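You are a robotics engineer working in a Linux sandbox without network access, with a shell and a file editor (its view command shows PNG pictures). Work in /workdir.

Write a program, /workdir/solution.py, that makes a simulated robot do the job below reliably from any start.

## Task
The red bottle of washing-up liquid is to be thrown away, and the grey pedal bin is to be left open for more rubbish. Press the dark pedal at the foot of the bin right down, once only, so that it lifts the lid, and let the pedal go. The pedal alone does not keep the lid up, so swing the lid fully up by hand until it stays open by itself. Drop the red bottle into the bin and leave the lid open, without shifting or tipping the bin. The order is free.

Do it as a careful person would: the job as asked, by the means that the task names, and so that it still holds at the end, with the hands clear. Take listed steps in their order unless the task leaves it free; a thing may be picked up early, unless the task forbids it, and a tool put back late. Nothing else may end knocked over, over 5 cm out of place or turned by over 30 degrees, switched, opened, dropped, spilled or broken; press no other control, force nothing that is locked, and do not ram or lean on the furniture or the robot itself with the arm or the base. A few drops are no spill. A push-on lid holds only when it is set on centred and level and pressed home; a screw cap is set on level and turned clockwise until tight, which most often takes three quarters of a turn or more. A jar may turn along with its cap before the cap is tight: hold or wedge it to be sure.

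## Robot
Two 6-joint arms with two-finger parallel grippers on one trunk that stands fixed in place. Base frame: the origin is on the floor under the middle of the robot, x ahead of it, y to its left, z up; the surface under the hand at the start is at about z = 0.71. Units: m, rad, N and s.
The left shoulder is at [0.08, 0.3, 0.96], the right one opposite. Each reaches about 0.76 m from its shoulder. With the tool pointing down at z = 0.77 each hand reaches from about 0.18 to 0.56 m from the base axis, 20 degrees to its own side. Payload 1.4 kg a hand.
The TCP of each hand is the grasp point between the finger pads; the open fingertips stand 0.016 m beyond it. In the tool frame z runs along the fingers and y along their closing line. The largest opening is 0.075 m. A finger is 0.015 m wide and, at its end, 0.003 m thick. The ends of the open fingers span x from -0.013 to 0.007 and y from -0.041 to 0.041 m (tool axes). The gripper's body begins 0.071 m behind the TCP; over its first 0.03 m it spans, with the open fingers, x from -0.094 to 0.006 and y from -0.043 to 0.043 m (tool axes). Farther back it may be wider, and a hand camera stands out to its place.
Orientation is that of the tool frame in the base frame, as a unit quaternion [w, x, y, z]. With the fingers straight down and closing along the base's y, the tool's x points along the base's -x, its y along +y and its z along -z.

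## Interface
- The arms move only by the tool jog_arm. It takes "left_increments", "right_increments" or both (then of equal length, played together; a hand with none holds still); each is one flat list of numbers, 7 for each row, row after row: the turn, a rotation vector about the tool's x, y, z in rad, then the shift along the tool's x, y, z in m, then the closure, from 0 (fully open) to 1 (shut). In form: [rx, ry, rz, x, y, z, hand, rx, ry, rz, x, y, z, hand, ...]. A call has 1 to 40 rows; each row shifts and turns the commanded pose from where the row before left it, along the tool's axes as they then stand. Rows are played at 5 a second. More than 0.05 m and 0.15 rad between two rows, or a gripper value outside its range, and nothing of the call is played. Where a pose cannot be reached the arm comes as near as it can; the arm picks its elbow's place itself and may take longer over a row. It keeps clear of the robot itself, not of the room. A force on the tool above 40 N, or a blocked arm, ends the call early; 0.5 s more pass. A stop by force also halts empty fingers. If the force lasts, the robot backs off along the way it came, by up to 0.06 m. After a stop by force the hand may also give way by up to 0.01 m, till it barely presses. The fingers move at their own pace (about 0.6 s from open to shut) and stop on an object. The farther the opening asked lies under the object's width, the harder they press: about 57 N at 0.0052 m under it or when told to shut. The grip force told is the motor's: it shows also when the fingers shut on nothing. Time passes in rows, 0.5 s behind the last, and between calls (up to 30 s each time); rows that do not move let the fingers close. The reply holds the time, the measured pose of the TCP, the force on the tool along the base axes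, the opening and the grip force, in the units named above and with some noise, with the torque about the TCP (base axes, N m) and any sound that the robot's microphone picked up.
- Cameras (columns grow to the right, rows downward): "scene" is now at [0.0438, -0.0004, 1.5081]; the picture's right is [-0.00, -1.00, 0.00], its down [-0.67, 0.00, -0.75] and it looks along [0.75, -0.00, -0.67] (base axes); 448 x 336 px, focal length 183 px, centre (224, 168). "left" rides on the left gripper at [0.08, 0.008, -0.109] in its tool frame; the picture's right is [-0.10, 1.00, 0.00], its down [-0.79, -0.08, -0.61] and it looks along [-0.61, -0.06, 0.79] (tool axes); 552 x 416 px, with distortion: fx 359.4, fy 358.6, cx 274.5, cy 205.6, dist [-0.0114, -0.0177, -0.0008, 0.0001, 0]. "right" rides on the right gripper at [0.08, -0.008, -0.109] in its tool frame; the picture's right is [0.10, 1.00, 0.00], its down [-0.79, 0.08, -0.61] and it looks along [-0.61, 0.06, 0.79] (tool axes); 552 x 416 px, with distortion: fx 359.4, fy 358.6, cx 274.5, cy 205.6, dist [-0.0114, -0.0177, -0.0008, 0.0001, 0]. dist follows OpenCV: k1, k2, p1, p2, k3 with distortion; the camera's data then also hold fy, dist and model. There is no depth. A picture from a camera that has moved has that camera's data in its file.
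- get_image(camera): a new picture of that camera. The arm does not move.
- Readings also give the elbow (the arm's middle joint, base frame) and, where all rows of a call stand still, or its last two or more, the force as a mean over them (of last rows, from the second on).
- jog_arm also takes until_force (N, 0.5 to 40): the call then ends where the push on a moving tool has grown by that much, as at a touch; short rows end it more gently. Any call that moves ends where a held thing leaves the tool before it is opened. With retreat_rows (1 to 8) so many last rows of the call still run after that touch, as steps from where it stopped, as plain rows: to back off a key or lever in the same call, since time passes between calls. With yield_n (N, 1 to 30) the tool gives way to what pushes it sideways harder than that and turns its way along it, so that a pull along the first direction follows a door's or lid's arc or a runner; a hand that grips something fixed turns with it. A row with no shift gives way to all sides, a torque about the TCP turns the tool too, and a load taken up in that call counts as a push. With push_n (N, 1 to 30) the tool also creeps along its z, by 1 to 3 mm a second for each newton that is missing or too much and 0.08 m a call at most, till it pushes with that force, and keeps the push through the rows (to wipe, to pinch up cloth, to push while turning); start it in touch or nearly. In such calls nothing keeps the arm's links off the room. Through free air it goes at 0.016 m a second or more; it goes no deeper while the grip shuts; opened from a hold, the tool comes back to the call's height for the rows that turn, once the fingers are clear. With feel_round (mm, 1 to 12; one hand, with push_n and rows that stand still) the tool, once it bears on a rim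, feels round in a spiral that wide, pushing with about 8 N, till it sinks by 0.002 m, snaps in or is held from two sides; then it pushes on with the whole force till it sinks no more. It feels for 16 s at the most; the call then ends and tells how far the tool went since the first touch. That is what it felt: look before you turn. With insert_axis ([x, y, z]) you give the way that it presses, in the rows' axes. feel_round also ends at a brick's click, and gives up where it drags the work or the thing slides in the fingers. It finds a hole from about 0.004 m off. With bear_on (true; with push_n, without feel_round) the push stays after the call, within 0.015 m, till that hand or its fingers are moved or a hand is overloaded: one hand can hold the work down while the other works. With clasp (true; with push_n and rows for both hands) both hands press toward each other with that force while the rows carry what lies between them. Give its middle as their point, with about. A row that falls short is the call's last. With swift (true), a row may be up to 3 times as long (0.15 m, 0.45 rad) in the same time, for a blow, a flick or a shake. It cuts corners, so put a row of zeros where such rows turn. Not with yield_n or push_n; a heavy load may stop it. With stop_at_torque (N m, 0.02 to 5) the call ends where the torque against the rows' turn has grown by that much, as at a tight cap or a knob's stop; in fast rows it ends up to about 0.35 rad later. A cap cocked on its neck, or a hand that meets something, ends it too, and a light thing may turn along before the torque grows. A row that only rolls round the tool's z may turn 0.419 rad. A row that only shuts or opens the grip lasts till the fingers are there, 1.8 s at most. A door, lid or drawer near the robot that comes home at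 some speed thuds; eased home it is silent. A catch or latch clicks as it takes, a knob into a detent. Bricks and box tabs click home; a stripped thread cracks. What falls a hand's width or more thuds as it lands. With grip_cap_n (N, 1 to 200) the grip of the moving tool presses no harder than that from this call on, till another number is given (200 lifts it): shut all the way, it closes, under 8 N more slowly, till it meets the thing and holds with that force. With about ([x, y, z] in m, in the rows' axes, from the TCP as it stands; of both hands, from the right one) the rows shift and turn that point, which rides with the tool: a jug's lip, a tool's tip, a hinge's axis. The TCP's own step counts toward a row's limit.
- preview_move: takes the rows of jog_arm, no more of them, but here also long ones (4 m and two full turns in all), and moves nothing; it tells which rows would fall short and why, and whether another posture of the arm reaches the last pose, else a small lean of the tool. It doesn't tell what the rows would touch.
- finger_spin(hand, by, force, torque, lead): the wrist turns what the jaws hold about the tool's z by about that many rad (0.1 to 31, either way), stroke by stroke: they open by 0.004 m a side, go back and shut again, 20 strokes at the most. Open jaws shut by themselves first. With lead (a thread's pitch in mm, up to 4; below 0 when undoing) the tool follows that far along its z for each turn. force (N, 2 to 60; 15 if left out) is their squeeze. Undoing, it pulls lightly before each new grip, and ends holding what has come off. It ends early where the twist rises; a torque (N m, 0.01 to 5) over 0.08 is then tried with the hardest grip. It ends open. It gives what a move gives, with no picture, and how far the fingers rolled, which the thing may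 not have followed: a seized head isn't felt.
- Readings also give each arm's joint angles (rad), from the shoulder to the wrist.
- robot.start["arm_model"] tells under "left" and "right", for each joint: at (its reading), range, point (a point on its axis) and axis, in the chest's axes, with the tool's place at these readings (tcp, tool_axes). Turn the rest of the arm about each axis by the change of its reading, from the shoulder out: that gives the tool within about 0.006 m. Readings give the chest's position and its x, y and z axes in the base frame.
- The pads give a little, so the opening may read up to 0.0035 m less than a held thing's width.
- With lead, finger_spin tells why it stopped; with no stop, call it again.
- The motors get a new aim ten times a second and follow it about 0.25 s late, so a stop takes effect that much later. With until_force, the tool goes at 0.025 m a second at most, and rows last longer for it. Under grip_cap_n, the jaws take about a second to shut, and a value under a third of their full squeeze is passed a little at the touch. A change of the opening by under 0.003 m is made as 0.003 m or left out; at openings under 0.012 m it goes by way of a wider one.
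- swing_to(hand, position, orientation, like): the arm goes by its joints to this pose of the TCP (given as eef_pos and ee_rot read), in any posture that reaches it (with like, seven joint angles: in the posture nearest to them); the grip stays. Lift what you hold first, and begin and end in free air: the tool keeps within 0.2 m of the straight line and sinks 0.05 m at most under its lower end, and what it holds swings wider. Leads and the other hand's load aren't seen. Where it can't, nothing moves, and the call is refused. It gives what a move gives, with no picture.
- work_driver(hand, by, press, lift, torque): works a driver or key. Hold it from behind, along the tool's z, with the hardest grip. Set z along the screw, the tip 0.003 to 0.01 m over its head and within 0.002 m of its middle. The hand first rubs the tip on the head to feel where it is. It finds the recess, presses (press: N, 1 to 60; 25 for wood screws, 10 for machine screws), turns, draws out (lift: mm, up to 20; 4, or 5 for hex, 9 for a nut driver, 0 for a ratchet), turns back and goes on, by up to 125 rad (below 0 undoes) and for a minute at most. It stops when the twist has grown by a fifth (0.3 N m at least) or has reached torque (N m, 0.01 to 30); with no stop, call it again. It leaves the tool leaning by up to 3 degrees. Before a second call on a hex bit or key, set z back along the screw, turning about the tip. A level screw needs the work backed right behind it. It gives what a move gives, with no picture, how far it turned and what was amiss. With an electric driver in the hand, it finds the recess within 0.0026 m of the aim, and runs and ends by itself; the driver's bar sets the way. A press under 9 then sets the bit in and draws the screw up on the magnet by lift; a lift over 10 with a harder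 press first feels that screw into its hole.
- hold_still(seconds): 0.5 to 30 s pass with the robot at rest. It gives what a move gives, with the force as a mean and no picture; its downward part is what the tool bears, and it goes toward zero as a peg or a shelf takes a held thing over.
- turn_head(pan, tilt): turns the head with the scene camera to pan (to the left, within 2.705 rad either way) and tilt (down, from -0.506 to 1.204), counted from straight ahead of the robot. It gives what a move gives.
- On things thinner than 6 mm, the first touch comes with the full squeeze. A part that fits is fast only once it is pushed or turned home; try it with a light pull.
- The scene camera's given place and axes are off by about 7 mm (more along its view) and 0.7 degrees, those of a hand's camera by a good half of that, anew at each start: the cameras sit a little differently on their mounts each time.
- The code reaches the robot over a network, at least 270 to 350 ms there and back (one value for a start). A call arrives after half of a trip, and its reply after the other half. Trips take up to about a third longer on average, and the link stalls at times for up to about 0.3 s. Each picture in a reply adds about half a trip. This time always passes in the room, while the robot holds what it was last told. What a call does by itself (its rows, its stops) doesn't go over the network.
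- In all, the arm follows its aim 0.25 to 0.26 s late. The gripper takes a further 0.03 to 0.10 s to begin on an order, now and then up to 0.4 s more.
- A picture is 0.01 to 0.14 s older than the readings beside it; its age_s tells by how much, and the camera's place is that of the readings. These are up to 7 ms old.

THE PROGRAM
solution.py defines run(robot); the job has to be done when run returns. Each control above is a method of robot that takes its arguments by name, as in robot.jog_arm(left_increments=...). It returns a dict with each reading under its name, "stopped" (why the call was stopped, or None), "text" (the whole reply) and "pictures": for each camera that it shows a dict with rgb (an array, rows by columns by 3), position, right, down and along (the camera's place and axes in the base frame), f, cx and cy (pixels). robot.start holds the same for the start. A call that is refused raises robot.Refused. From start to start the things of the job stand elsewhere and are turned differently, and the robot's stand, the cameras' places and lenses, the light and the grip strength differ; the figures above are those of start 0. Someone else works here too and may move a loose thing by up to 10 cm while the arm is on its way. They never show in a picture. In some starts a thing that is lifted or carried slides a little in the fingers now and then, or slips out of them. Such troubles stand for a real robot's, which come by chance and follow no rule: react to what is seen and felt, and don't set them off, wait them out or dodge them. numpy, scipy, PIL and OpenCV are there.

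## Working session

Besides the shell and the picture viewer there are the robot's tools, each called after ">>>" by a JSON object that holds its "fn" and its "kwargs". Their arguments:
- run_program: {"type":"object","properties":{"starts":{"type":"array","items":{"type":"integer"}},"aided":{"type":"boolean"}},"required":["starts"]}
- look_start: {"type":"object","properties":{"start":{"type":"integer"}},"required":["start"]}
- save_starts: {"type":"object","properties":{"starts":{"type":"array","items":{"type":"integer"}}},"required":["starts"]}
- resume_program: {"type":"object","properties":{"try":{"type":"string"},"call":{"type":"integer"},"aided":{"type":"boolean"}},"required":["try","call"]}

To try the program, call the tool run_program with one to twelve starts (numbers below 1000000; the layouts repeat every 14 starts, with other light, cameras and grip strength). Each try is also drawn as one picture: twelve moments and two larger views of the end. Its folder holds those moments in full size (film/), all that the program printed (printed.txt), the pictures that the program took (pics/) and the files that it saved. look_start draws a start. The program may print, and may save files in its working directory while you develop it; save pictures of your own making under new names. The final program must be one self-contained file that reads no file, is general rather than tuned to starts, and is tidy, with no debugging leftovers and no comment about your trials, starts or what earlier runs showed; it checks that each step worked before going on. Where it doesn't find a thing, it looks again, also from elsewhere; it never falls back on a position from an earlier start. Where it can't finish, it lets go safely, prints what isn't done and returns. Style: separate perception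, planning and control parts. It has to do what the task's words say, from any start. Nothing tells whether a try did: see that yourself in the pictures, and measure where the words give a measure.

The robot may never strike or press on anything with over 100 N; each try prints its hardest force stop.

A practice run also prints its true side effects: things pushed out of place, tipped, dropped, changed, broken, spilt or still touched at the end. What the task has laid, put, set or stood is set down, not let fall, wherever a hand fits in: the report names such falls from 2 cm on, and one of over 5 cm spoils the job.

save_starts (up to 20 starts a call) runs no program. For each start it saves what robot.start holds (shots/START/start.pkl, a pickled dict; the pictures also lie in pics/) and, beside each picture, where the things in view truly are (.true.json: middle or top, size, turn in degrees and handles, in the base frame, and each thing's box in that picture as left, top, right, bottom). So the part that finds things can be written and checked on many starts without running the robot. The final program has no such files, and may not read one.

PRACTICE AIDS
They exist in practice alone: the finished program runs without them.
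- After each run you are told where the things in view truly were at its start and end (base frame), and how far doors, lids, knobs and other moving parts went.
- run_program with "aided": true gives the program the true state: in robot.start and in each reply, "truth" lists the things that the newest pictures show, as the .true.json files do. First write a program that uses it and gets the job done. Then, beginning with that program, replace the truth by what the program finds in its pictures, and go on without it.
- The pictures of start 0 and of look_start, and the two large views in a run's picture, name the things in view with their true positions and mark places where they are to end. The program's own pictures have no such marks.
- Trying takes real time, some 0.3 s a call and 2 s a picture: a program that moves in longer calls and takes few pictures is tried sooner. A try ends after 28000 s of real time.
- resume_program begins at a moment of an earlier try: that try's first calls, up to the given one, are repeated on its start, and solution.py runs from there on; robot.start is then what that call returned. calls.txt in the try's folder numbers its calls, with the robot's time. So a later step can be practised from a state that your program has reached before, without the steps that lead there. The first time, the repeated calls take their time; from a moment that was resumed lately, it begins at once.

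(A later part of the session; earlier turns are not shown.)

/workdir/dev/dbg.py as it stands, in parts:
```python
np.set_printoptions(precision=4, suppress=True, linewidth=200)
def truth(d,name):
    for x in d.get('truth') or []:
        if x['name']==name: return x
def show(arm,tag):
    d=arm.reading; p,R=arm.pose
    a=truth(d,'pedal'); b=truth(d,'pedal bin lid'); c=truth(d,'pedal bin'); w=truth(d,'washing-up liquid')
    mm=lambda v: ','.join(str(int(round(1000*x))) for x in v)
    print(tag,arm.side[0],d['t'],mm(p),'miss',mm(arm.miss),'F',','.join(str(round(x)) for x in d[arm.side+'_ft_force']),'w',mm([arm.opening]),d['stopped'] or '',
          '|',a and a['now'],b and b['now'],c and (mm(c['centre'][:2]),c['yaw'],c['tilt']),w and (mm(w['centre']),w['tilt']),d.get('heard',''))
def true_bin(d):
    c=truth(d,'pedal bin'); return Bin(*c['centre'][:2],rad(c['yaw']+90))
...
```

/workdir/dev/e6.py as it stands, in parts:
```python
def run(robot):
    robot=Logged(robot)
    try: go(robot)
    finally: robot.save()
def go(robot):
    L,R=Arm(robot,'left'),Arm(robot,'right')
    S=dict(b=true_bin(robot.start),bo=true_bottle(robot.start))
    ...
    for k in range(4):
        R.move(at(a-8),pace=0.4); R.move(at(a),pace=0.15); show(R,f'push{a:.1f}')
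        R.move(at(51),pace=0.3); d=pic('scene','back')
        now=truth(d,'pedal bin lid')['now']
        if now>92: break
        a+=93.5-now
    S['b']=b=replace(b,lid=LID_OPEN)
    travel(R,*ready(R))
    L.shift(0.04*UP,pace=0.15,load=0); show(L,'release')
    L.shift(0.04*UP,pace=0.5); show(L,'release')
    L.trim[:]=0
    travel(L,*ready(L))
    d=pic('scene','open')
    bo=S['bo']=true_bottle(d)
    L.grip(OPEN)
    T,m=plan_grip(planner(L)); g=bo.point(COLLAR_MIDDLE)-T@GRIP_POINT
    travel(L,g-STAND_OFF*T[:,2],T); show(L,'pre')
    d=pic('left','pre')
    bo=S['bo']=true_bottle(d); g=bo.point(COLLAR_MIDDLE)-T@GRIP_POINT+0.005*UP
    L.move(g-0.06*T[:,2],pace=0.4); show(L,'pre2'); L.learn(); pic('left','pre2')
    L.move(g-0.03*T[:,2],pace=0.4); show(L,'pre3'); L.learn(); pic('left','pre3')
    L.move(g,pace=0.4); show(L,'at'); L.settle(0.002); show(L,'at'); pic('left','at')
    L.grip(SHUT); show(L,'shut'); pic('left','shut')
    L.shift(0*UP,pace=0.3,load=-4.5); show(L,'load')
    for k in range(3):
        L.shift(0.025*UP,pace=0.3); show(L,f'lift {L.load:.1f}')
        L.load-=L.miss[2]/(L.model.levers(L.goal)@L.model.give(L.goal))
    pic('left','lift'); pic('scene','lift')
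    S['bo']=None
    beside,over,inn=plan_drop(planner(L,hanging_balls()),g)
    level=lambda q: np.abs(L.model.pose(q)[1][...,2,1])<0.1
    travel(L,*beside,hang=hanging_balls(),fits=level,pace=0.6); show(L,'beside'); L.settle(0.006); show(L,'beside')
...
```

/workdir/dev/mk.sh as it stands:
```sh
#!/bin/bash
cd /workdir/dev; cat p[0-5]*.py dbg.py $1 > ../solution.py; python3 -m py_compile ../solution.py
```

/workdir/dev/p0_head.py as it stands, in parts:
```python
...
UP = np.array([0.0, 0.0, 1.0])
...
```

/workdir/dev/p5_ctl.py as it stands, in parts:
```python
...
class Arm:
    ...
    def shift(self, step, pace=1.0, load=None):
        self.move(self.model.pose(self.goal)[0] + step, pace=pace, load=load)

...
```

```bash
cd /workdir; head -32 runs/007_start3/printed.txt
```

```text
h50 l 11.8 477,15,816 miss 3,-3,-1 F -3,2,1 w 0  | -0.0 -0.0 ('601,-106', -135.0, 0) ('754,206,822', 0) 
h35 l 13.5 481,13,806 miss -1,0,-5 F 2,0,2 w 0  | -0.0 -0.0 ('601,-106', -135.0, 0) ('754,206,822', 0) 
h20 l 15.0 481,12,786 miss -1,0,0 F 0,1,2 w 0  | -0.0 -0.0 ('601,-106', -135.0, 0) ('754,206,822', 0) 
press 0.0 3.6 l 16.8 481,12,782 miss -1,0,0 F 1,0,2 w 0  | -0.0 -0.0 ('601,-106', -135.0, 0) ('754,206,822', 0) 
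press 0.0 4.6 l 18.0 480,13,777 miss 0,0,1 F -2,1,2 w 0  | -0.0 -0.0 ('601,-106', -135.0, 0) ('754,206,822', 0) 
press 0.0 5.2 l 19.3 479,12,772 miss 1,0,1 F -2,1,3 w 0  | -0.0 -0.0 ('601,-106', -135.0, 0) ('754,206,822', 0) 
press 0.0 4.7 l 20.5 479,12,768 miss 1,0,1 F 0,0,3 w 0  | -0.0 -0.0 ('601,-106', -135.0, 0) ('754,206,822', 0) 
press 0.0 1.0 l 21.8 481,11,766 miss -1,2,-3 F -2,1,4 w 0  | 0.0 -0.0 ('601,-106', -135.0, 0) ('754,206,822', 0) 
press 1.5 0.6 l 23.4 482,10,766 miss -2,2,-3 F -3,2,5 w 0  | 0.0 -0.0 ('601,-106', -135.0, 0) ('754,206,822', 0) 
press 3.0 0.4 l 25.0 482,10,766 miss -2,2,-4 F -1,1,4 w 0  | 0.0 -0.0 ('601,-106', -135.0, 0) ('754,206,822', 0) 
press 4.5 0.4 l 26.6 482,9,765 miss -2,3,-4 F 0,2,6 w 0  | 0.0 -0.0 ('601,-106', -135.0, 0) ('754,206,822', 0) 
press 6.0 0.8 l 28.2 482,9,764 miss -2,3,-3 F -4,2,9 w 0  | 0.0 -0.0 ('601,-106', -135.0, 0) ('754,206,822', 0) 
press 7.5 0.4 l 30.1 483,9,764 miss -3,3,-4 F -4,2,10 w 0  | 0.0 -0.0 ('601,-106', -135.0, 0) ('754,206,822', 0) 
press 9.0 0.5 l 31.7 482,8,763 miss -2,4,-3 F 1,0,10 w 0  | 0.0 -0.0 ('601,-106', -135.0, 0) ('754,206,822', 0) 
press 10.5 1.1 l 33.4 482,9,762 miss -2,3,-3 F -2,2,13 w 0  | 0.0 0.0 ('601,-106', -135.0, 0) ('754,206,822', 0) 
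press 12.0 1.1 l 35.1 482,10,761 miss -2,3,-3 F -2,2,14 w 0  | 0.1 0.9 ('601,-106', -135.0, 0) ('754,206,822', 0) 
press 13.5 2.1 l 36.7 481,9,759 miss -1,3,-2 F 0,0,15 w 0  | 0.6 6.2 ('601,-106', -135.0, 0) ('754,206,822', 0) 
press 13.5 2.3 l 37.9 481,10,757 miss -1,2,-2 F -1,1,14 w 0  | 1.1 11.5 ('601,-106', -135.0, 0) ('754,206,822', 0) 
press 13.5 2.7 l 39.1 481,10,754 miss -1,2,-1 F -1,0,14 w 0  | 1.7 17.4 ('601,-106', -135.0, 0) ('754,206,822', 0) 
press 13.5 3.5 l 40.4 481,10,751 miss -1,3,-1 F -1,1,13 w 0  | 2.5 26.4 ('601,-106', -135.0, 0) ('754,206,822', 0) 
press 13.5 4.1 l 41.6 480,10,746 miss -1,2,0 F 2,0,13 w 0  | 3.5 36.5 ('601,-106', -135.0, 0) ('754,206,822', 0) 
press 13.5 5.8 l 42.9 481,10,741 miss -1,2,2 F 0,-1,12 w 0  | 4.8 50.6 ('601,-106', -135.0, 0) ('754,206,822', 0) click
press 13.5 7.0 l 44.2 481,9,734 miss -1,3,3 F 3,-2,10 w 0  | 6.5 68.2 ('601,-106', -135.0, 0) ('754,206,822', 0) 
press 13.5 0.8 l 45.4 481,9,733 miss -1,3,-3 F -1,1,16 w 0  | 6.5 68.2 ('601,-106', -135.0, 0) ('754,206,822', 0) 
press 15.0 0.5 l 47.1 481,10,732 miss -1,3,-3 F -2,2,18 w 0  | 6.5 68.2 ('601,-106', -135.0, 0) ('754,206,822', 0) 
press 16.5 0.5 l 48.8 481,10,732 miss -1,2,-4 F -5,4,22 w 0  | 6.5 68.2 ('601,-106', -135.0, 0) ('754,206,822', 0) 
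push84.0 r 61.4 620,-204,1267 miss 4,0,-3 F -6,-3,-4 w 0  | 6.5 81.5 ('601,-106', -135.0, 0) ('754,206,822', 0) 
push95.9 r 72.1 650,-235,1269 miss 5,0,-4 F -6,-1,-4 w 0  | 6.5 94.0 ('601,-106', -135.0, 0) ('754,206,822', 0) 
release l 94.8 466,20,746 miss 14,-7,22 F 1,1,-3 w 0  | 3.5 94.0 ('601,-106', -135.0, 0) ('754,206,822', 0) 
release l 96.4 476,14,795 miss 4,-2,13 F 1,0,-2 w 0  | -0.0 94.0 ('601,-106', -135.0, 0) ('754,206,822', 0) 
pre l 107.2 660,219,945 miss 4,-1,-1 F -5,1,-2 w 75  | -0.0 94.0 ('601,-106', -135.0, 0) ('754,206,822', 0) 
pre2 l 109.3 699,214,940 miss 1,-1,-5 F -8,2,1 w 75  | -0.0 94.0 ('601,-106', -135.0, 0) ('754,206,822', 0) 
```

View /workdir/runs/007_start3/film.png

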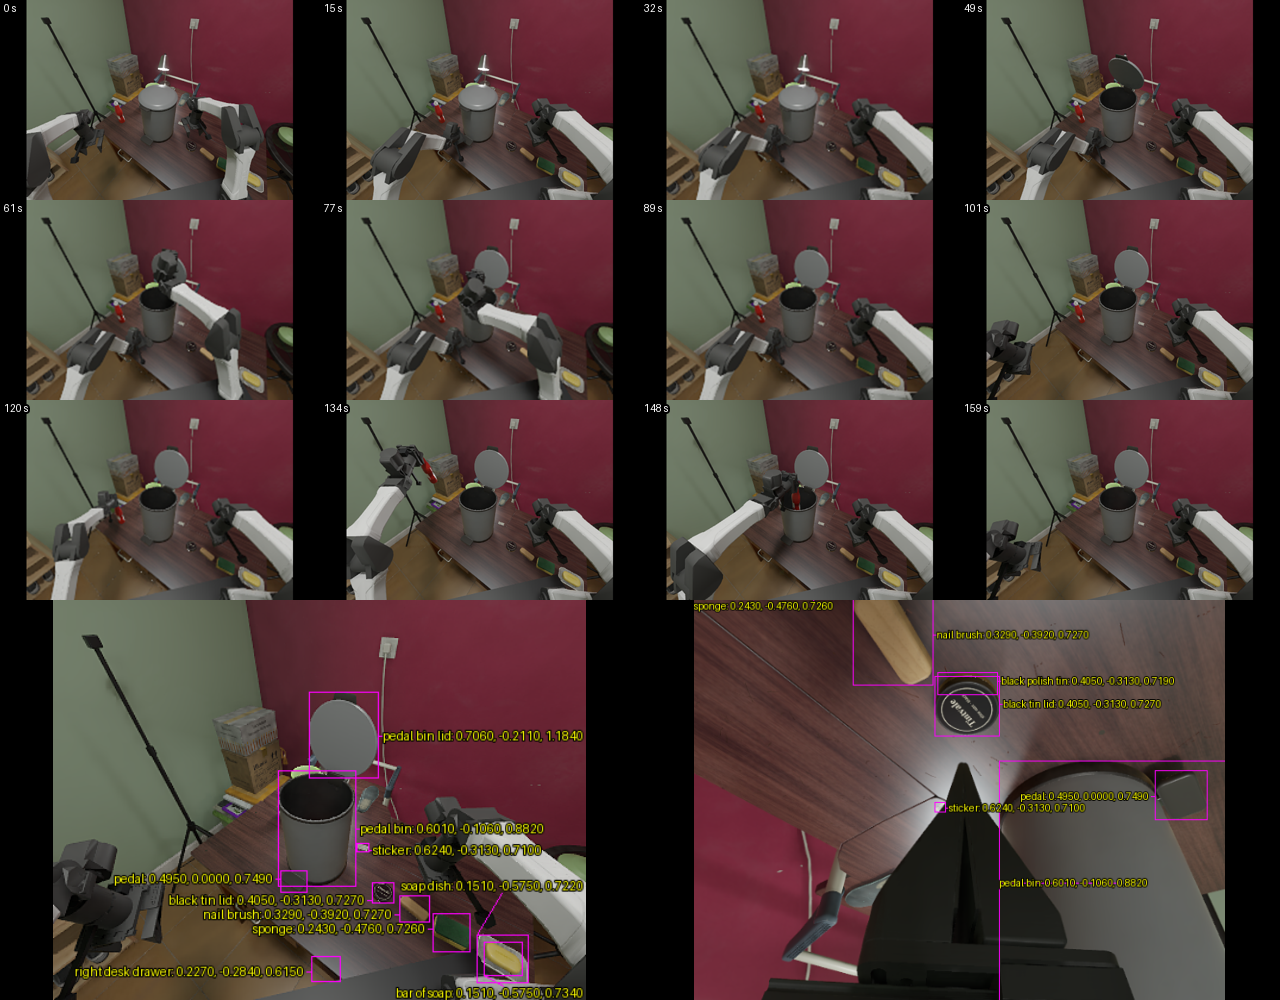

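```bash
cd /workdir; python3 - <<'E'
s=open('/workdir/dev/dbg.py').read()
s=s.replace("d.get('heard',''))\n","d.get('heard',''),file=DETAIL,flush=True)\n").replace("def truth(","DETAIL=open('detail.txt','w')\ndef truth(",1)
open('/workdir/dev/dbg.py','w').write(s)
s=open('/workdir/dev/e6.py').read()
s=s.replace("L.shift(0.04*UP,pace=0.15,load=0); show(L,'release')","L.trim[:]=0; L.shift(0.04*UP,pace=0.15,load=0); show(L,'release')")
s=s.replace("    try: go(robot)\n","    try: go(robot)\n    except Unfinished as e:\n        print(e); robot.get_image(camera='scene'); robot.get_image(camera='left')\n")
s=s.replace("load=-4.5","load=-6")
open('/workdir/dev/e6.py','w').write(s)
E
dev/mk.sh e6.py
```

```text
(no output)
```

>>> {"fn": "run_program", "kwargs": {"starts": [14,15,16,19,20,21,22,23,24,25,26,27], "aided": true}}

```text
start 14: the program ran to its end; ended at 145 s after 79 calls; force stops 0; side effects: none; picture: runs/008_start14/film.png
truly, at the start (base frame, m): pedal middle [0.4, -0.1, 0.749], turned to -0.0 degrees (shut 0.0, open 6.0); pedal bin lid middle [0.549, -0.1, 1.073], turned to -0.0 degrees (shut 0.0, open 94.0); washing-up liquid middle [0.522, 0.168, 0.822], turned 20.0 degrees; pedal bin middle [0.55, -0.1, 0.882], turned -90.0 degrees; black tin lid middle [0.558, -0.385, 0.727], turned -90.0 degrees; black polish tin middle [0.558, -0.385, 0.719], turned -90.0 degrees; nail brush middle [0.56, -0.495, 0.727], turned -102.0 degrees; right desk drawer middle [0.411, -0.49, 0.615], slid to 0.0 (shut 0.0, open 0.26); sticker middle [0.712, -0.23, 0.71], turned -80.0 degrees; sponge middle [0.558, -0.615, 0.726]; left desk drawer middle [0.411, 0.01, 0.615], slid to 0.0 (shut 0.0, open 0.26); right trainer middle [0.762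, 0.139, 0.758], turned -29.0 degrees; yellow toothbrush middle [0.757, -0.114, 0.718], turned 20.0 degrees
truly, at the end (base frame, m): pedal middle [0.4, -0.1, 0.749], turned to -0.0 degrees (shut 0.0, open 6.0); pedal bin lid middle [0.698, -0.1, 1.184], turned to 94.0 degrees (shut 0.0, open 94.0); pedal bin middle [0.55, -0.1, 0.882], turned -90.0 degrees; black tin lid middle [0.558, -0.385, 0.727], turned -90.0 degrees; black polish tin middle [0.558, -0.385, 0.719], turned -90.0 degrees; nail brush middle [0.56, -0.495, 0.727], turned -102.0 degrees; right desk drawer middle [0.411, -0.49, 0.615], slid to 0.0 (shut 0.0, open 0.26)
truly, parts that move: pedal turns from 0 (shut) to 6 (open) degrees: -0 at the start, -0 to 6.5 on the way, -0 at the end; pedal bin lid turns from 0 (shut) to 94 (open) degrees: -0 at the start, -0 to 94 on the way, 94 at the end; right desk drawer slides from 0 (shut) to 260 (open) mm: 0 at the start, 0 to 0 on the way, 0 at the end; left desk drawer slides from 0 (shut) to 260 (open) mm: 0 at the start, 0 to 0 on the way, 0 at the end

start 15: the program ran to its end; ended at 149 s after 82 calls; force stops 0; side effects: none; picture: runs/008_start15/film.png
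truly, at the start (base frame, m): pedal middle [0.4, -0.1, 0.749], turned to -0.0 degrees (shut 0.0, open 6.0); pedal bin lid middle [0.549, -0.1, 1.073], turned to -0.0 degrees (shut 0.0, open 94.0); washing-up liquid middle [0.461, 0.228, 0.822], turned -97.0 degrees; pedal bin middle [0.55, -0.1, 0.882], turned -90.0 degrees; black tin lid middle [0.558, -0.385, 0.727], turned -90.0 degrees; black polish tin middle [0.558, -0.385, 0.719], turned -90.0 degrees; nail brush middle [0.56, -0.495, 0.727], turned -102.0 degrees; right desk drawer middle [0.411, -0.49, 0.615], slid to 0.0 (shut 0.0, open 0.26); sticker middle [0.712, -0.23, 0.71], turned -80.0 degrees; sponge middle [0.558, -0.615, 0.726]; left desk drawer middle [0.411, 0.01, 0.615], slid to 0.0 (shut 0.0, open 0.26); right trainer middle [0.762, 0.139, 0.758], turned -29.0 degrees; yellow toothbrush middle [0.757, -0.114, 0.718], turned 20.0 degrees
truly, at the end (base frame, m): pedal middle [0.4, -0.1, 0.749], turned to -0.0 degrees (shut 0.0, open 6.0); pedal bin lid middle [0.698, -0.1, 1.184], turned to 94.0 degrees (shut 0.0, open 94.0); pedal bin middle [0.55, -0.1, 0.882], turned -90.0 degrees; black tin lid middle [0.558, -0.385, 0.727], turned -90.0 degrees; black polish tin middle [0.558, -0.385, 0.719], turned -90.0 degrees; nail brush middle [0.56, -0.495, 0.727], turned -102.0 degrees; right desk drawer middle [0.411, -0.49, 0.615], slid to 0.0 (shut 0.0, open 0.26)
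truly, parts that move: pedal turns from 0 (shut) to 6 (open) degrees: -0 at the start, -0 to 6.5 on the way, -0 at the end; pedal bin lid turns from 0 (shut) to 94 (open) degrees: -0 at the start, -0 to 94 on the way, 94 at the end; right desk drawer slides from 0 (shut) to 260 (open) mm: 0 at the start, 0 to 0 on the way, 0 at the end; left desk drawer slides from 0 (shut) to 260 (open) mm: 0 at the start, 0 to 0 on the way, 0 at the end

start 16: the program ran to its end; ended at 156 s after 81 calls; force stops 0; side effects: none; picture: runs/008_start16/film.png
truly, at the start (base frame, m): pedal middle [0.35, -0.15, 0.749], turned to -0.0 degrees (shut 0.0, open 6.0); pedal bin lid middle [0.499, -0.15, 1.073], turned to -0.0 degrees (shut 0.0, open 94.0); washing-up liquid middle [0.436, 0.067, 0.822], turned 112.0 degrees; pedal bin middle [0.5, -0.15, 0.882], turned -90.0 degrees; nail brush middle [0.51, -0.545, 0.727], turned -102.0 degrees; right desk drawer middle [0.361, -0.54, 0.615], slid to 0.0 (shut 0.0, open 0.26); left desk drawer middle [0.361, -0.04, 0.615], slid to 0.0 (shut 0.0, open 0.26); sticker middle [0.662, -0.28, 0.71], turned -80.0 degrees; right trainer middle [0.712, 0.089, 0.758], turned -29.0 degrees; sponge middle [0.508, -0.665, 0.726]
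truly, at the end (base frame, m): pedal middle [0.35, -0.15, 0.749], turned to -0.0 degrees (shut 0.0, open 6.0); pedal bin lid middle [0.648, -0.15, 1.184], turned to 94.0 degrees (shut 0.0, open 94.0); pedal bin middle [0.5, -0.15, 0.882], turned -90.0 degrees; black tin lid middle [0.508, -0.435, 0.727], turned -90.0 degrees; black polish tin middle [0.508, -0.435, 0.719], turned -90.0 degrees; nail brush middle [0.51, -0.545, 0.727], turned -102.0 degrees; right desk drawer middle [0.361, -0.54, 0.615], slid to 0.0 (shut 0.0, open 0.26)
truly, parts that move: pedal turns from 0 (shut) to 6 (open) degrees: -0 at the start, -0 to 6.5 on the way, -0 at the end; pedal bin lid turns from 0 (shut) to 94 (open) degrees: -0 at the start, -0 to 94 on the way, 94 at the end; right desk drawer slides from 0 (shut) to 260 (open) mm: 0 at the start, 0 to 0 on the way, 0 at the end; left desk drawer slides from 0 (shut) to 260 (open) mm: 0 at the start, 0 to 0 on the way, 0 at the end

start 19: the program ran to its end; ended at 156 s after 84 calls; force stops 0; side effects: none; picture: runs/008_start19/film.png
truly, at the start (base frame, m): pedal middle [0.4, -0.1, 0.749], turned to -0.0 degrees (shut 0.0, open 6.0); pedal bin lid middle [0.549, -0.1, 1.073], turned to -0.0 degrees (shut 0.0, open 94.0); washing-up liquid middle [0.516, 0.098, 0.822], turned 163.0 degrees; pedal bin middle [0.55, -0.1, 0.882], turned -90.0 degrees; black tin lid middle [0.558, -0.385, 0.727], turned -90.0 degrees; black polish tin middle [0.558, -0.385, 0.719], turned -90.0 degrees; nail brush middle [0.56, -0.495, 0.727], turned -102.0 degrees; right desk drawer middle [0.411, -0.49, 0.615], slid to 0.0 (shut 0.0, open 0.26); sticker middle [0.712, -0.23, 0.71], turned -80.0 degrees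; sponge middle [0.558, -0.615, 0.726]; left desk drawer middle [0.411, 0.01, 0.615], slid to 0.0 (shut 0.0, open 0.26); right trainer middle [0.762, 0.139, 0.758], turned -29.0 degrees; yellow toothbrush middle [0.757, -0.114, 0.718], turned 20.0 degrees
truly, at the end (base frame, m): pedal middle [0.4, -0.1, 0.749], turned to -0.0 degrees (shut 0.0, open 6.0); pedal bin lid middle [0.697, -0.1, 1.184], turned to 94.0 degrees (shut 0.0, open 94.0); pedal bin middle [0.55, -0.1, 0.882], turned -90.0 degrees; black tin lid middle [0.558, -0.385, 0.727], turned -90.0 degrees; black polish tin middle [0.558, -0.385, 0.719], turned -90.0 degrees; nail brush middle [0.56, -0.495, 0.727], turned -102.0 degrees; right desk drawer middle [0.411, -0.49, 0.615], slid to 0.0 (shut 0.0, open 0.26)
truly, parts that move: pedal turns from 0 (shut) to 6 (open) degrees: -0 at the start, -0 to 6.5 on the way, -0 at the end; pedal bin lid turns from 0 (shut) to 94 (open) degrees: -0 at the start, -0 to 94 on the way, 94 at the end; right desk drawer slides from 0 (shut) to 260 (open) mm: 0 at the start, 0 to 0 on the way, 0 at the end; left desk drawer slides from 0 (shut) to 260 (open) mm: 0 at the start, 0 to 0 on the way, 0 at the end

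start 20: the program ran to its end; ended at 170 s after 87 calls; force stops 0; side effects: none; picture: runs/008_start20/film.png
truly, at the start (base frame, m): pedal middle [0.495, -0.071, 0.749], turned to -0.0 degrees (shut 0.0, open 6.0); pedal bin lid middle [0.6, -0.176, 1.073], turned to -0.0 degrees (shut 0.0, open 94.0); washing-up liquid middle [0.7, 0.02, 0.822], turned 104.0 degrees; pedal bin middle [0.601, -0.177, 0.882], turned -135.0 degrees; black tin lid middle [0.405, -0.384, 0.727], turned -135.0 degrees; black polish tin middle [0.405, -0.384, 0.719], turned -135.0 degrees; nail brush middle [0.329, -0.463, 0.727], turned -147.0 degrees; right desk drawer middle [0.227, -0.355, 0.615], slid to 0.0 (shut 0.0, open 0.26); sponge middle [0.243, -0.547, 0.726]; sticker middle [0.624, -0.383, 0.71], turned -125.0 degrees; soap dish middle [0.151, -0.646, 0.722], turned -135.0 degrees; left desk drawer middle [0.581, -0.001, 0.615], slid to 0.0 (shut 0.0, open 0.26)
truly, at the end (base frame, m): pedal middle [0.495, -0.071, 0.749], turned to -0.0 degrees (shut 0.0, open 6.0); pedal bin lid middle [0.706, -0.282, 1.184], turned to 94.0 degrees (shut 0.0, open 94.0); pedal bin middle [0.601, -0.177, 0.882], turned -135.0 degrees; nail brush middle [0.329, -0.463, 0.727], turned -147.0 degrees; black tin lid middle [0.405, -0.384, 0.727], turned -135.0 degrees; black polish tin middle [0.405, -0.384, 0.719], turned -135.0 degrees; sponge middle [0.243, -0.547, 0.726]; right desk drawer middle [0.227, -0.355, 0.615], slid to 0.0 (shut 0.0, open 0.26); bar of soap middle [0.151, -0.646, 0.734], turned -135.0 degrees; soap dish middle [0.151, -0.646, 0.722], turned -135.0 degrees; sticker middle [0.624, -0.383, 0.71], turned -125.0 degrees
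truly, parts that move: pedal turns from 0 (shut) to 6 (open) degrees: -0 at the start, -0 to 6.5 on the way, -0 at the end; pedal bin lid turns from 0 (shut) to 94 (open) degrees: -0 at the start, -0 to 94 on the way, 94 at the end; right desk drawer slides from 0 (shut) to 260 (open) mm: 0 at the start, 0 to 0 on the way, 0 at the end; left desk drawer slides from 0 (shut) to 260 (open) mm: 0 at the start, 0 to 0 on the way, 0 at the end

start 21: the program ran to its end; ended at 158 s after 82 calls; force stops 0; side effects: none; picture: runs/008_start21/film.png
truly, at the start (base frame, m): pedal middle [0.4, -0.1, 0.749], turned to -0.0 degrees (shut 0.0, open 6.0); pedal bin lid middle [0.549, -0.1, 1.073], turned to -0.0 degrees (shut 0.0, open 94.0); washing-up liquid middle [0.513, 0.164, 0.822], turned -24.0 degrees; pedal bin middle [0.55, -0.1, 0.882], turned -90.0 degrees; black tin lid middle [0.558, -0.385, 0.727], turned -90.0 degrees; black polish tin middle [0.558, -0.385, 0.719], turned -90.0 degrees; nail brush middle [0.56, -0.495, 0.727], turned -102.0 degrees; right desk drawer middle [0.411, -0.49, 0.615], slid to 0.0 (shut 0.0, open 0.26); sticker middle [0.712, -0.23, 0.71], turned -80.0 degrees; sponge middle [0.558, -0.615, 0.726]; left desk drawer middle [0.411, 0.01, 0.615], slid to 0.0 (shut 0.0, open 0.26); right trainer middle [0.762, 0.139, 0.758], turned -29.0 degrees; yellow toothbrush middle [0.757, -0.114, 0.718], turned 20.0 degrees
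truly, at the end (base frame, m): pedal middle [0.4, -0.1, 0.749], turned to -0.0 degrees (shut 0.0, open 6.0); pedal bin lid middle [0.698, -0.1, 1.184], turned to 94.0 degrees (shut 0.0, open 94.0); pedal bin middle [0.55, -0.1, 0.882], turned -90.0 degrees; black tin lid middle [0.558, -0.385, 0.727], turned -90.0 degrees; black polish tin middle [0.558, -0.385, 0.719], turned -90.0 degrees; nail brush middle [0.56, -0.495, 0.727], turned -102.0 degrees; right desk drawer middle [0.411, -0.49, 0.615], slid to 0.0 (shut 0.0, open 0.26)
truly, parts that move: pedal turns from 0 (shut) to 6 (open) degrees: -0 at the start, -0 to 6.5 on the way, -0 at the end; pedal bin lid turns from 0 (shut) to 94 (open) degrees: -0 at the start, -0 to 94 on the way, 94 at the end; right desk drawer slides from 0 (shut) to 260 (open) mm: 0 at the start, 0 to 0 on the way, 0 at the end; left desk drawer slides from 0 (shut) to 260 (open) mm: 0 at the start, 0 to 0 on the way, 0 at the end

start 22: the program ran to its end; ended at 154 s after 84 calls; force stops 0; side effects: none; picture: runs/008_start22/film.png
truly, at the start (base frame, m): pedal middle [0.4, -0.1, 0.749], turned to -0.0 degrees (shut 0.0, open 6.0); pedal bin lid middle [0.549, -0.1, 1.073], turned to -0.0 degrees (shut 0.0, open 94.0); washing-up liquid middle [0.526, 0.187, 0.822], turned 154.0 degrees; pedal bin middle [0.55, -0.1, 0.882], turned -90.0 degrees; black tin lid middle [0.558, -0.385, 0.727], turned -90.0 degrees; black polish tin middle [0.558, -0.385, 0.719], turned -90.0 degrees; nail brush middle [0.56, -0.495, 0.727], turned -102.0 degrees; right desk drawer middle [0.411, -0.49, 0.615], slid to 0.0 (shut 0.0, open 0.26); sticker middle [0.712, -0.23, 0.71], turned -80.0 degrees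; sponge middle [0.558, -0.615, 0.726]; left desk drawer middle [0.411, 0.01, 0.615], slid to 0.0 (shut 0.0, open 0.26); right trainer middle [0.762, 0.139, 0.758], turned -29.0 degrees
truly, at the end (base frame, m): pedal middle [0.4, -0.1, 0.749], turned to -0.0 degrees (shut 0.0, open 6.0); pedal bin lid middle [0.698, -0.1, 1.184], turned to 94.0 degrees (shut 0.0, open 94.0); pedal bin middle [0.55, -0.1, 0.882], turned -90.0 degrees; black tin lid middle [0.558, -0.385, 0.727], turned -90.0 degrees; black polish tin middle [0.558, -0.385, 0.719], turned -90.0 degrees; nail brush middle [0.56, -0.495, 0.727], turned -102.0 degrees; right desk drawer middle [0.411, -0.49, 0.615], slid to 0.0 (shut 0.0, open 0.26)
truly, parts that move: pedal turns from 0 (shut) to 6 (open) degrees: -0 at the start, -0 to 6.5 on the way, -0 at the end; pedal bin lid turns from 0 (shut) to 94 (open) degrees: -0 at the start, -0 to 94 on the way, 94 at the end; right desk drawer slides from 0 (shut) to 260 (open) mm: 0 at the start, 0 to 0 on the way, 0 at the end; left desk drawer slides from 0 (shut) to 260 (open) mm: 0 at the start, 0 to 0 on the way, 0 at the end

start 23: the program ran to its end; ended at 149 s after 81 calls; force stops 0; side effects: none; picture: runs/008_start23/film.png
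truly, at the start (base frame, m): pedal middle [0.4, -0.1, 0.749], turned to -0.0 degrees (shut 0.0, open 6.0); pedal bin lid middle [0.549, -0.1, 1.073], turned to -0.0 degrees (shut 0.0, open 94.0); washing-up liquid middle [0.436, 0.21, 0.822], turned 50.0 degrees; pedal bin middle [0.55, -0.1, 0.882], turned -90.0 degrees; black tin lid middle [0.558, -0.385, 0.727], turned -90.0 degrees; black polish tin middle [0.558, -0.385, 0.719], turned -90.0 degrees; nail brush middle [0.56, -0.495, 0.727], turned -102.0 degrees; right desk drawer middle [0.411, -0.49, 0.615], slid to 0.0 (shut 0.0, open 0.26); sticker middle [0.712, -0.23, 0.71], turned -80.0 degrees; sponge middle [0.558, -0.615, 0.726]; left desk drawer middle [0.411, 0.01, 0.615], slid to 0.0 (shut 0.0, open 0.26); right trainer middle [0.762, 0.139, 0.758], turned -29.0 degrees; yellow toothbrush middle [0.757, -0.114, 0.718], turned 20.0 degrees
truly, at the end (base frame, m): pedal middle [0.4, -0.1, 0.749], turned to -0.0 degrees (shut 0.0, open 6.0); pedal bin lid middle [0.698, -0.1, 1.184], turned to 94.0 degrees (shut 0.0, open 94.0); pedal bin middle [0.55, -0.1, 0.882], turned -90.0 degrees; black tin lid middle [0.558, -0.385, 0.727], turned -90.0 degrees; black polish tin middle [0.558, -0.385, 0.719], turned -90.0 degrees; nail brush middle [0.56, -0.495, 0.727], turned -102.0 degrees; right desk drawer middle [0.411, -0.49, 0.615], slid to 0.0 (shut 0.0, open 0.26)
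truly, parts that move: pedal turns from 0 (shut) to 6 (open) degrees: -0 at the start, -0 to 6.5 on the way, -0 at the end; pedal bin lid turns from 0 (shut) to 94 (open) degrees: -0 at the start, -0 to 94 on the way, 94 at the end; right desk drawer slides from 0 (shut) to 260 (open) mm: 0 at the start, 0 to 0 on the way, 0 at the end; left desk drawer slides from 0 (shut) to 260 (open) mm: 0 at the start, 0 to 0 on the way, 0 at the end

start 24: the program ran to its end; ended at 151 s after 78 calls; force stops 0; side effects: none; picture: runs/008_start24/film.png
truly, at the start (base frame, m): pedal middle [0.4, -0.1, 0.749], turned to -0.0 degrees (shut 0.0, open 6.0); pedal bin lid middle [0.549, -0.1, 1.073], turned to -0.0 degrees (shut 0.0, open 94.0); washing-up liquid middle [0.466, 0.211, 0.822], turned 59.0 degrees; pedal bin middle [0.55, -0.1, 0.882], turned -90.0 degrees; black tin lid middle [0.558, -0.385, 0.727], turned -90.0 degrees; black polish tin middle [0.558, -0.385, 0.719], turned -90.0 degrees; nail brush middle [0.56, -0.495, 0.727], turned -102.0 degrees; right desk drawer middle [0.411, -0.49, 0.615], slid to 0.0 (shut 0.0, open 0.26); sticker middle [0.712, -0.23, 0.71], turned -80.0 degrees; sponge middle [0.558, -0.615, 0.726]; left desk drawer middle [0.411, 0.01, 0.615], slid to 0.0 (shut 0.0, open 0.26); right trainer middle [0.762, 0.139, 0.758], turned -29.0 degrees; yellow toothbrush middle [0.757, -0.114, 0.718], turned 20.0 degrees
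truly, at the end (base frame, m): pedal middle [0.4, -0.1, 0.749], turned to -0.0 degrees (shut 0.0, open 6.0); pedal bin lid middle [0.698, -0.1, 1.184], turned to 94.0 degrees (shut 0.0, open 94.0); pedal bin middle [0.55, -0.1, 0.882], turned -90.0 degrees; black tin lid middle [0.558, -0.385, 0.727], turned -90.0 degrees; black polish tin middle [0.558, -0.385, 0.719], turned -90.0 degrees; nail brush middle [0.56, -0.495, 0.727], turned -102.0 degrees; right desk drawer middle [0.411, -0.49, 0.615], slid to 0.0 (shut 0.0, open 0.26)
truly, parts that move: pedal turns from 0 (shut) to 6 (open) degrees: -0 at the start, -0 to 6.5 on the way, -0 at the end; pedal bin lid turns from 0 (shut) to 94 (open) degrees: -0 at the start, -0 to 94 on the way, 94 at the end; right desk drawer slides from 0 (shut) to 260 (open) mm: 0 at the start, 0 to 0 on the way, 0 at the end; left desk drawer slides from 0 (shut) to 260 (open) mm: 0 at the start, 0 to 0 on the way, 0 at the end

start 25: the program ran to its end; ended at 156 s after 83 calls; force stops 0; side effects: none; picture: runs/008_start25/film.png
truly, at the start (base frame, m): pedal middle [0.392, -0.071, 0.749], turned to -0.0 degrees (shut 0.0, open 6.0); pedal bin lid middle [0.539, -0.095, 1.073], turned to -0.0 degrees (shut 0.0, open 94.0); washing-up liquid middle [0.512, 0.191, 0.822], turned -26.0 degrees; pedal bin middle [0.54, -0.095, 0.882], turned -99.0 degrees; black tin lid middle [0.608, -0.335, 0.727], turned -90.0 degrees; black polish tin middle [0.608, -0.335, 0.719], turned -90.0 degrees; nail brush middle [0.61, -0.445, 0.727], turned -102.0 degrees; right desk drawer middle [0.461, -0.44, 0.615], slid to 0.0 (shut 0.0, open 0.26); left desk drawer middle [0.461, 0.06, 0.615],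 slid to 0.0 (shut 0.0, open 0.26); sponge middle [0.608, -0.565, 0.726]; sticker middle [0.762, -0.18, 0.71], turned -80.0 degrees; right trainer middle [0.812, 0.189, 0.758], turned -29.0 degrees
truly, at the end (base frame, m): pedal middle [0.392, -0.071, 0.749], turned to -0.0 degrees (shut 0.0, open 6.0); pedal bin lid middle [0.686, -0.119, 1.184], turned to 94.0 degrees (shut 0.0, open 94.0); pedal bin middle [0.54, -0.095, 0.882], turned -99.0 degrees; black tin lid middle [0.608, -0.335, 0.727], turned -90.0 degrees; right desk drawer middle [0.461, -0.44, 0.615], slid to 0.0 (shut 0.0, open 0.26); black polish tin middle [0.608, -0.335, 0.719], turned -90.0 degrees; nail brush middle [0.61, -0.445, 0.727], turned -102.0 degrees
truly, parts that move: pedal turns from 0 (shut) to 6 (open) degrees: -0 at the start, -0 to 6.5 on the way, -0 at the end; pedal bin lid turns from 0 (shut) to 94 (open) degrees: -0 at the start, -0 to 94 on the way, 94 at the end; right desk drawer slides from 0 (shut) to 260 (open) mm: 0 at the start, 0 to 0 on the way, 0 at the end; left desk drawer slides from 0 (shut) to 260 (open) mm: 0 at the start, 0 to 0 on the way, 0 at the end

start 26: the program ran to its end; ended at 151 s after 81 calls; force stops 0; side effects: none; picture: runs/008_start26/film.png
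truly, at the start (base frame, m): pedal middle [0.4, -0.1, 0.749], turned to -0.0 degrees (shut 0.0, open 6.0); pedal bin lid middle [0.549, -0.1, 1.073], turned to -0.0 degrees (shut 0.0, open 94.0); washing-up liquid middle [0.51, 0.231, 0.822], turned -159.0 degrees; pedal bin middle [0.55, -0.1, 0.882], turned -90.0 degrees; black tin lid middle [0.558, -0.385, 0.727], turned -90.0 degrees; black polish tin middle [0.558, -0.385, 0.719], turned -90.0 degrees; nail brush middle [0.56, -0.495, 0.727], turned -102.0 degrees; right desk drawer middle [0.411, -0.49, 0.615], slid to 0.0 (shut 0.0, open 0.26); sticker middle [0.712, -0.23, 0.71], turned -80.0 degrees; sponge middle [0.558, -0.615, 0.726]; left desk drawer middle [0.411, 0.01, 0.615], slid to 0.0 (shut 0.0, open 0.26); right trainer middle [0.762, 0.139, 0.758], turned -29.0 degrees; yellow toothbrush middle [0.757, -0.114, 0.718], turned 20.0 degrees
truly, at the end (base frame, m): pedal middle [0.4, -0.1, 0.749], turned to -0.0 degrees (shut 0.0, open 6.0); pedal bin lid middle [0.698, -0.1, 1.184], turned to 94.0 degrees (shut 0.0, open 94.0); pedal bin middle [0.55, -0.1, 0.882], turned -90.0 degrees; black tin lid middle [0.558, -0.385, 0.727], turned -90.0 degrees; black polish tin middle [0.558, -0.385, 0.719], turned -90.0 degrees; nail brush middle [0.56, -0.495, 0.727], turned -102.0 degrees; right desk drawer middle [0.411, -0.49, 0.615], slid to 0.0 (shut 0.0, open 0.26)
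truly, parts that move: pedal turns from 0 (shut) to 6 (open) degrees: -0 at the start, -0 to 6.5 on the way, -0 at the end; pedal bin lid turns from 0 (shut) to 94 (open) degrees: -0 at the start, -0 to 94 on the way, 94 at the end; right desk drawer slides from 0 (shut) to 260 (open) mm: 0 at the start, 0 to 0 on the way, 0 at the end; left desk drawer slides from 0 (shut) to 260 (open) mm: 0 at the start, 0 to 0 on the way, 0 at the end

start 27: the program ran to its end; ended at 151 s after 84 calls; force stops 0; side effects: none; picture: runs/008_start27/film.png
truly, at the start (base frame, m): pedal middle [0.4, -0.1, 0.749], turned to -0.0 degrees (shut 0.0, open 6.0); pedal bin lid middle [0.549, -0.1, 1.073], turned to -0.0 degrees (shut 0.0, open 94.0); washing-up liquid middle [0.432, 0.245, 0.822], turned -177.0 degrees; pedal bin middle [0.55, -0.1, 0.882], turned -90.0 degrees; black tin lid middle [0.558, -0.385, 0.727], turned -90.0 degrees; black polish tin middle [0.558, -0.385, 0.719], turned -90.0 degrees; nail brush middle [0.56, -0.495, 0.727], turned -102.0 degrees; right desk drawer middle [0.411, -0.49, 0.615], slid to 0.0 (shut 0.0, open 0.26); sticker middle [0.712, -0.23, 0.71], turned -80.0 degrees; sponge middle [0.558, -0.615, 0.726]; left desk drawer middle [0.411, 0.01, 0.615], slid to 0.0 (shut 0.0, open 0.26)
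truly, at the end (base frame, m): pedal middle [0.4, -0.1, 0.749], turned to -0.0 degrees (shut 0.0, open 6.0); pedal bin lid middle [0.698, -0.1, 1.184], turned to 94.0 degrees (shut 0.0, open 94.0); pedal bin middle [0.55, -0.1, 0.882], turned -90.0 degrees; black tin lid middle [0.558, -0.385, 0.727], turned -90.0 degrees; black polish tin middle [0.558, -0.385, 0.719], turned -90.0 degrees; nail brush middle [0.56, -0.495, 0.727], turned -102.0 degrees; right desk drawer middle [0.411, -0.49, 0.615], slid to 0.0 (shut 0.0, open 0.26)
truly, parts that move: pedal turns from 0 (shut) to 6 (open) degrees: -0 at the start, -0 to 6.5 on the way, -0 at the end; pedal bin lid turns from 0 (shut) to 94 (open) degrees: -0 at the start, -0 to 94 on the way, 94 at the end; right desk drawer slides from 0 (shut) to 260 (open) mm: 0 at the start, 0 to 0 on the way, 0 at the end; left desk drawer slides from 0 (shut) to 260 (open) mm: 0 at the start, 0 to 0 on the way, 0 at the end
```

```bash
cd /workdir; for s in 14 15 16 19 20 21 22 23 24 25 26 27; do echo "== $s"; cat runs/008_start$s/printed.txt | head -3; grep -E "^(press)" runs/008_start$s/detail.txt | awk '{l=$2; t=$6} /\| 0\.[1-9]|\| [1-5]\./{if(!f){f=l; z=t}} END{print "needs",f,z,"end",l,t}'; grep -E "^(push|shut|dropped)" runs/008_start$s/detail.txt | sed -E "s/\('[0-9,-]+', -[0-9.]+, 0\)//" | cut -c1-110; grep -E "^(lift|in)" runs/008_start$s/detail.txt | sed -n '3p;$p' | sed -E "s/\('[0-9,-]+', -[0-9.]+, 0\)//"| cut -c1-110; done
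```

```text
== 14
needs 10.5 382,-94,773 end 15.0 380,-94,744
push84.0 r 53.6 632,-101,1268 miss 4,0,-3 F -5,-2,-4 w 0  | 6.5 87.3  ('522,168,822', 0) 
push89.9 r 63.6 653,-101,1272 miss 4,0,-5 F -8,-2,-5 w 0  | 6.5 94.0  ('522,168,822', 0) 
shut l 104.0 527,167,917 miss -2,0,-2 F -3,1,0 w 29  | -0.0 94.0  ('522,171,823', 1) 
dropped l 137.4 520,-77,1164 miss 0,0,0 F 2,-2,-1 w 75  | -0.0 94.0  ('497,-48,847', 1) 
lift -5.5 l 112.0 532,166,991 miss -8,2,-1 F 0,0,-9 w 29  | -0.0 94.0  ('528,169,893', 1) 
in l 133.2 520,-77,1119 miss 0,2,0 F 6,-5,-4 w 28  | -0.0 94.0  ('510,-58,1018', 9) 
== 15
needs 9.0 384,-93,762 end 15.0 384,-91,731
push84.0 r 55.8 631,-101,1267 miss 5,0,-3 F -5,-1,-3 w 0  | 6.5 82.1  ('461,228,822', 0) 
push95.3 r 66.2 672,-101,1272 miss 4,0,-6 F -7,-2,-4 w 0  | 6.5 94.0  ('461,228,822', 0) 
shut l 106.4 464,228,915 miss 0,0,0 F -3,1,-1 w 29  | -0.0 94.0  ('461,227,823', 1) 
dropped l 141.8 521,-78,1169 miss 0,0,0 F 0,-1,-2 w 74  | -0.0 94.0  ('481,-57,847', 1) 
lift -5.6 l 114.1 467,226,990 miss -4,1,0 F -1,0,-9 w 29  | -0.0 94.0  ('465,226,896', 1) 
in l 137.6 519,-78,1115 miss 0,4,4 F 10,-9,-1 w 17  | -0.0 94.0  ('497,-71,1012', 12) 
== 16
needs 13.5 338,-146,764 end 18.0 335,-137,733
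push84.0 r 58.9 582,-149,1266 miss 3,-1,-1 F -4,-1,-4 w 0  | 6.5 90.0  ('436,67,822', 0) 
push87.4 r 69.2 594,-150,1268 miss 4,0,-2 F -8,-2,-4 w 0  | 6.5 94.0  ('436,67,822', 0) 
shut l 113.5 440,64,915 miss -2,1,0 F -2,2,0 w 30  | -0.0 94.0  ('436,66,823', 0) 
dropped l 148.4 475,-125,1172 miss 0,0,0 F 1,-2,1 w 75  | -0.0 94.0  ('451,-98,847', 0) 
lift -5.6 l 121.7 443,61,990 miss -5,5,0 F 0,2,-8 w 30  | -0.0 94.0  ('438,62,895', 1) 
in l 144.0 473,-123,1115 miss -1,2,4 F 8,-8,-2 w 30  | -0.0 94.0  ('460,-116,1017', 7) 
== 19
needs 10.5 384,-94,767 end 16.5 383,-92,736
push84.0 r 57.6 632,-100,1267 miss 4,-1,-2 F -10,-2,-6 w 0  | 6.5 81.4  ('516,98,822', 0) 
push96.0 r 68.3 676,-100,1270 miss 4,-1,-4 F -7,-3,-5 w 0  | 6.5 94.0  ('516,98,822', 0) 
shut l 114.5 520,96,915 miss -1,1,0 F 0,0,1 w 29  | -0.0 94.0  ('516,98,823', 0) 
dropped l 148.8 522,-78,1174 miss 0,0,0 F 4,-3,2 w 75  | -0.0 94.0  ('506,-68,846', 0) 
lift -6.2 l 122.7 522,94,990 miss -4,2,0 F 0,0,-9 w 29  | -0.0 94.0  ('520,96,895', 1) 
in l 144.3 520,-77,1116 miss -1,2,3 F 6,-4,-5 w 29  | -0.0 94.0  ('511,-72,1019', 3) 
== 20
needs 13.5 483,-59,753 end 18.0 478,-55,725
push84.0 r 67.2 640,-254,1267 miss 3,-1,-2 F -7,-1,-3 w 0  | 6.5 81.2  ('700,20,822', 0) 
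push96.2 r 78.1 671,-287,1269 miss 3,-1,-4 F -11,-3,-6 w 0  | 6.5 94.0  ('700,20,822', 0) 
shut l 125.7 703,19,916 miss -1,0,0 F -4,2,1 w 17  | -0.0 94.0  ('699,17,823', 1) 
dropped l 161.3 571,-152,1272 miss 0,0,0 F 5,-3,2 w 75  | -0.0 94.0  ('600,-181,759', 90) 
lift -6.9 l 135.2 708,16,990 miss -5,3,0 F -11,4,-9 w 17  | -0.0 94.0  ('704,13,894', 2) 
in l 156.8 579,-157,1213 miss 0,0,-4 F -12,11,-12 w 17  | -0.0 94.0  ('566,-160,1118', 2) 
== 21
needs 9.0 383,-96,778 end 16.5 380,-95,746
push84.0 r 57.9 632,-100,1267 miss 4,0,-2 F -9,-3,-6 w 0  | 6.5 84.8  ('513,164,822', 0) 
push92.5 r 68.4 662,-101,1271 miss 4,0,-4 F -7,-2,-5 w 0  | 6.5 94.0  ('513,164,822', 0) 
shut l 113.3 518,161,917 miss -2,2,-2 F -3,1,2 w 28  | -0.0 94.0  ('514,165,823', 1) 
dropped l 150.2 520,-76,1171 miss 0,0,0 F 1,-1,-1 w 75  | -0.0 94.0  ('495,-52,847', 0) 
lift -5.5 l 121.9 522,160,990 miss -6,3,0 F 0,0,-8 w 28  | -0.0 94.0  ('516,164,892', 1) 
in l 145.8 520,-76,1120 miss -1,1,-2 F 8,-7,-2 w 28  | -0.0 94.0  ('508,-61,1020', 7) 
== 22
needs 10.5 386,-95,757 end 15.0 385,-93,728
push84.0 r 59.1 632,-101,1267 miss 4,0,-2 F -6,-3,-3 w 0  | 6.5 84.3  ('526,187,822', 0) 
push93.1 r 69.5 664,-101,1271 miss 5,0,-5 F -7,-3,-4 w 0  | 6.5 94.0  ('526,187,822', 0) 
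shut l 110.5 530,187,916 miss -2,0,-1 F -3,1,2 w 16  | -0.0 94.0  ('526,186,823', 1) 
dropped l 146.2 523,-78,1169 miss 0,0,0 F 2,-2,1 w 75  | -0.0 94.0  ('495,-61,847', 1) 
lift -5.9 l 118.6 535,185,990 miss -6,1,0 F 0,0,-8 w 16  | -0.0 94.0  ('531,185,895', 1) 
in l 141.9 520,-76,1114 miss -1,1,4 F 0,-1,-7 w 16  | -0.0 94.0  ('503,-74,1018', 8) 
== 23
needs 10.5 382,-94,775 end 15.0 380,-94,745
push84.0 r 55.9 631,-101,1269 miss 5,0,-4 F -6,-2,-4 w 0  | 6.5 85.6  ('436,210,822', 0) 
push91.8 r 66.2 658,-102,1271 miss 6,1,-5 F -8,-2,-5 w 0  | 6.5 94.0  ('436,210,822', 0) 
shut l 107.1 439,209,916 miss -1,0,-1 F -3,1,1 w 29  | 2.0 94.0  ('436,212,823', 1) 
dropped l 141.6 522,-78,1170 miss 0,0,0 F 2,-2,0 w 75  | -0.0 94.0  ('552,-101,759', 90) 
lift -5.2 l 115.2 444,210,990 miss -5,-1,0 F 1,0,-8 w 29  | 2.0 94.0  ('440,212,894', 1) 
in l 137.4 519,-77,1114 miss 0,2,4 F 5,-4,-4 w 29  | 2.0 94.0  ('513,-65,1009', 5) 
== 24
needs 9.0 382,-95,778 end 15.0 380,-94,748
push84.0 r 54.3 632,-101,1267 miss 3,0,-2 F -6,-2,-4 w 0  | 6.5 83.0  ('466,211,822', 0) 
push94.4 r 64.8 670,-102,1270 miss 3,1,-4 F -9,-2,-7 w 0  | 6.5 94.0  ('466,211,822', 0) 
shut l 107.2 469,209,915 miss 0,1,-1 F 0,0,2 w 29  | -0.0 94.0  ('467,213,823', 1) 
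dropped l 143.2 521,-77,1167 miss 0,0,0 F 3,-2,0 w 75  | -0.0 94.0  ('507,-41,847', 0) 
lift -5.5 l 115.5 473,209,990 miss -5,2,0 F 2,0,-8 w 29  | -0.0 94.0  ('470,212,894', 1) 
in l 138.6 519,-77,1115 miss 0,2,4 F 5,-5,-6 w 29  | -0.0 94.0  ('511,-63,1014', 6) 
== 25
needs 9.0 376,-63,761 end 13.5 376,-61,730
push84.0 r 62.4 622,-107,1267 miss 3,0,-2 F -6,-2,-5 w 0  | 6.5 83.4  ('512,191,822', 0) 
push94.0 r 72.8 658,-114,1271 miss 3,0,-5 F -8,-3,-5 w 0  | 6.5 94.0  ('512,191,822', 0) 
shut l 114.0 518,191,919 miss -3,-1,-4 F -3,0,0 w 16  | 1.2 94.0  ('512,190,823', 0) 
dropped l 149.1 512,-73,1178 miss 0,0,0 F 2,-2,0 w 75  | -0.0 94.0  ('541,-97,759', 90) 
lift -5.6 l 122.4 520,190,989 miss -5,0,1 F -1,0,-8 w 16  | 1.2 94.0  ('512,190,890', 0) 
in l 144.7 511,-72,1121 miss -2,2,-2 F 3,-2,-5 w 16  | 1.2 94.0  ('508,-78,1020', 3) 
== 26
needs 9.0 385,-94,764 end 15.0 384,-92,734
push84.0 r 56.8 632,-100,1267 miss 3,-1,-2 F -6,-1,-3 w 0  | 6.5 82.5  ('510,231,822', 0) 
push95.0 r 67.3 672,-100,1270 miss 3,0,-4 F -8,-2,-4 w 0  | 6.5 94.0  ('510,231,822', 0) 
shut l 108.7 514,230,916 miss -1,0,-1 F -2,1,1 w 17  | -0.0 94.0  ('510,229,823', 0) 
dropped l 143.9 522,-77,1180 miss 0,0,0 F 0,0,-1 w 75  | -0.0 94.0  ('504,-79,848', 3) 
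lift -5.6 l 116.9 519,229,989 miss -6,1,0 F 0,0,-9 w 17  | -0.0 94.0  ('514,227,894', 1) 
in l 139.3 520,-77,1121 miss -1,2,-2 F 5,-5,-2 w 17  | -0.0 94.0  ('511,-84,1022', 0) 
== 27
needs 10.5 384,-95,766 end 15.0 383,-94,736
push84.0 r 57.9 630,-101,1267 miss 5,0,-2 F -6,-2,-4 w 0  | 6.5 84.1  ('432,245,822', 0) 
push93.4 r 68.2 664,-100,1270 miss 6,0,-4 F -8,-3,-5 w 0  | 6.5 94.0  ('432,245,822', 0) 
shut l 108.1 436,244,916 miss -2,1,-2 F -3,0,1 w 30  | -0.0 94.0  ('432,244,823', 0) 
dropped l 143.5 521,-77,1169 miss 0,0,0 F 0,0,-3 w 75  | -0.0 94.0  ('497,-47,847', 1) 
lift -5.3 l 116.3 440,243,990 miss -5,2,0 F 2,0,-8 w 30  | -0.0 94.0  ('435,244,894', 0) 
in l 139.4 518,-75,1117 miss 1,0,2 F 0,-1,-8 w 30  | -0.0 94.0  ('507,-64,1018', 9) 
```

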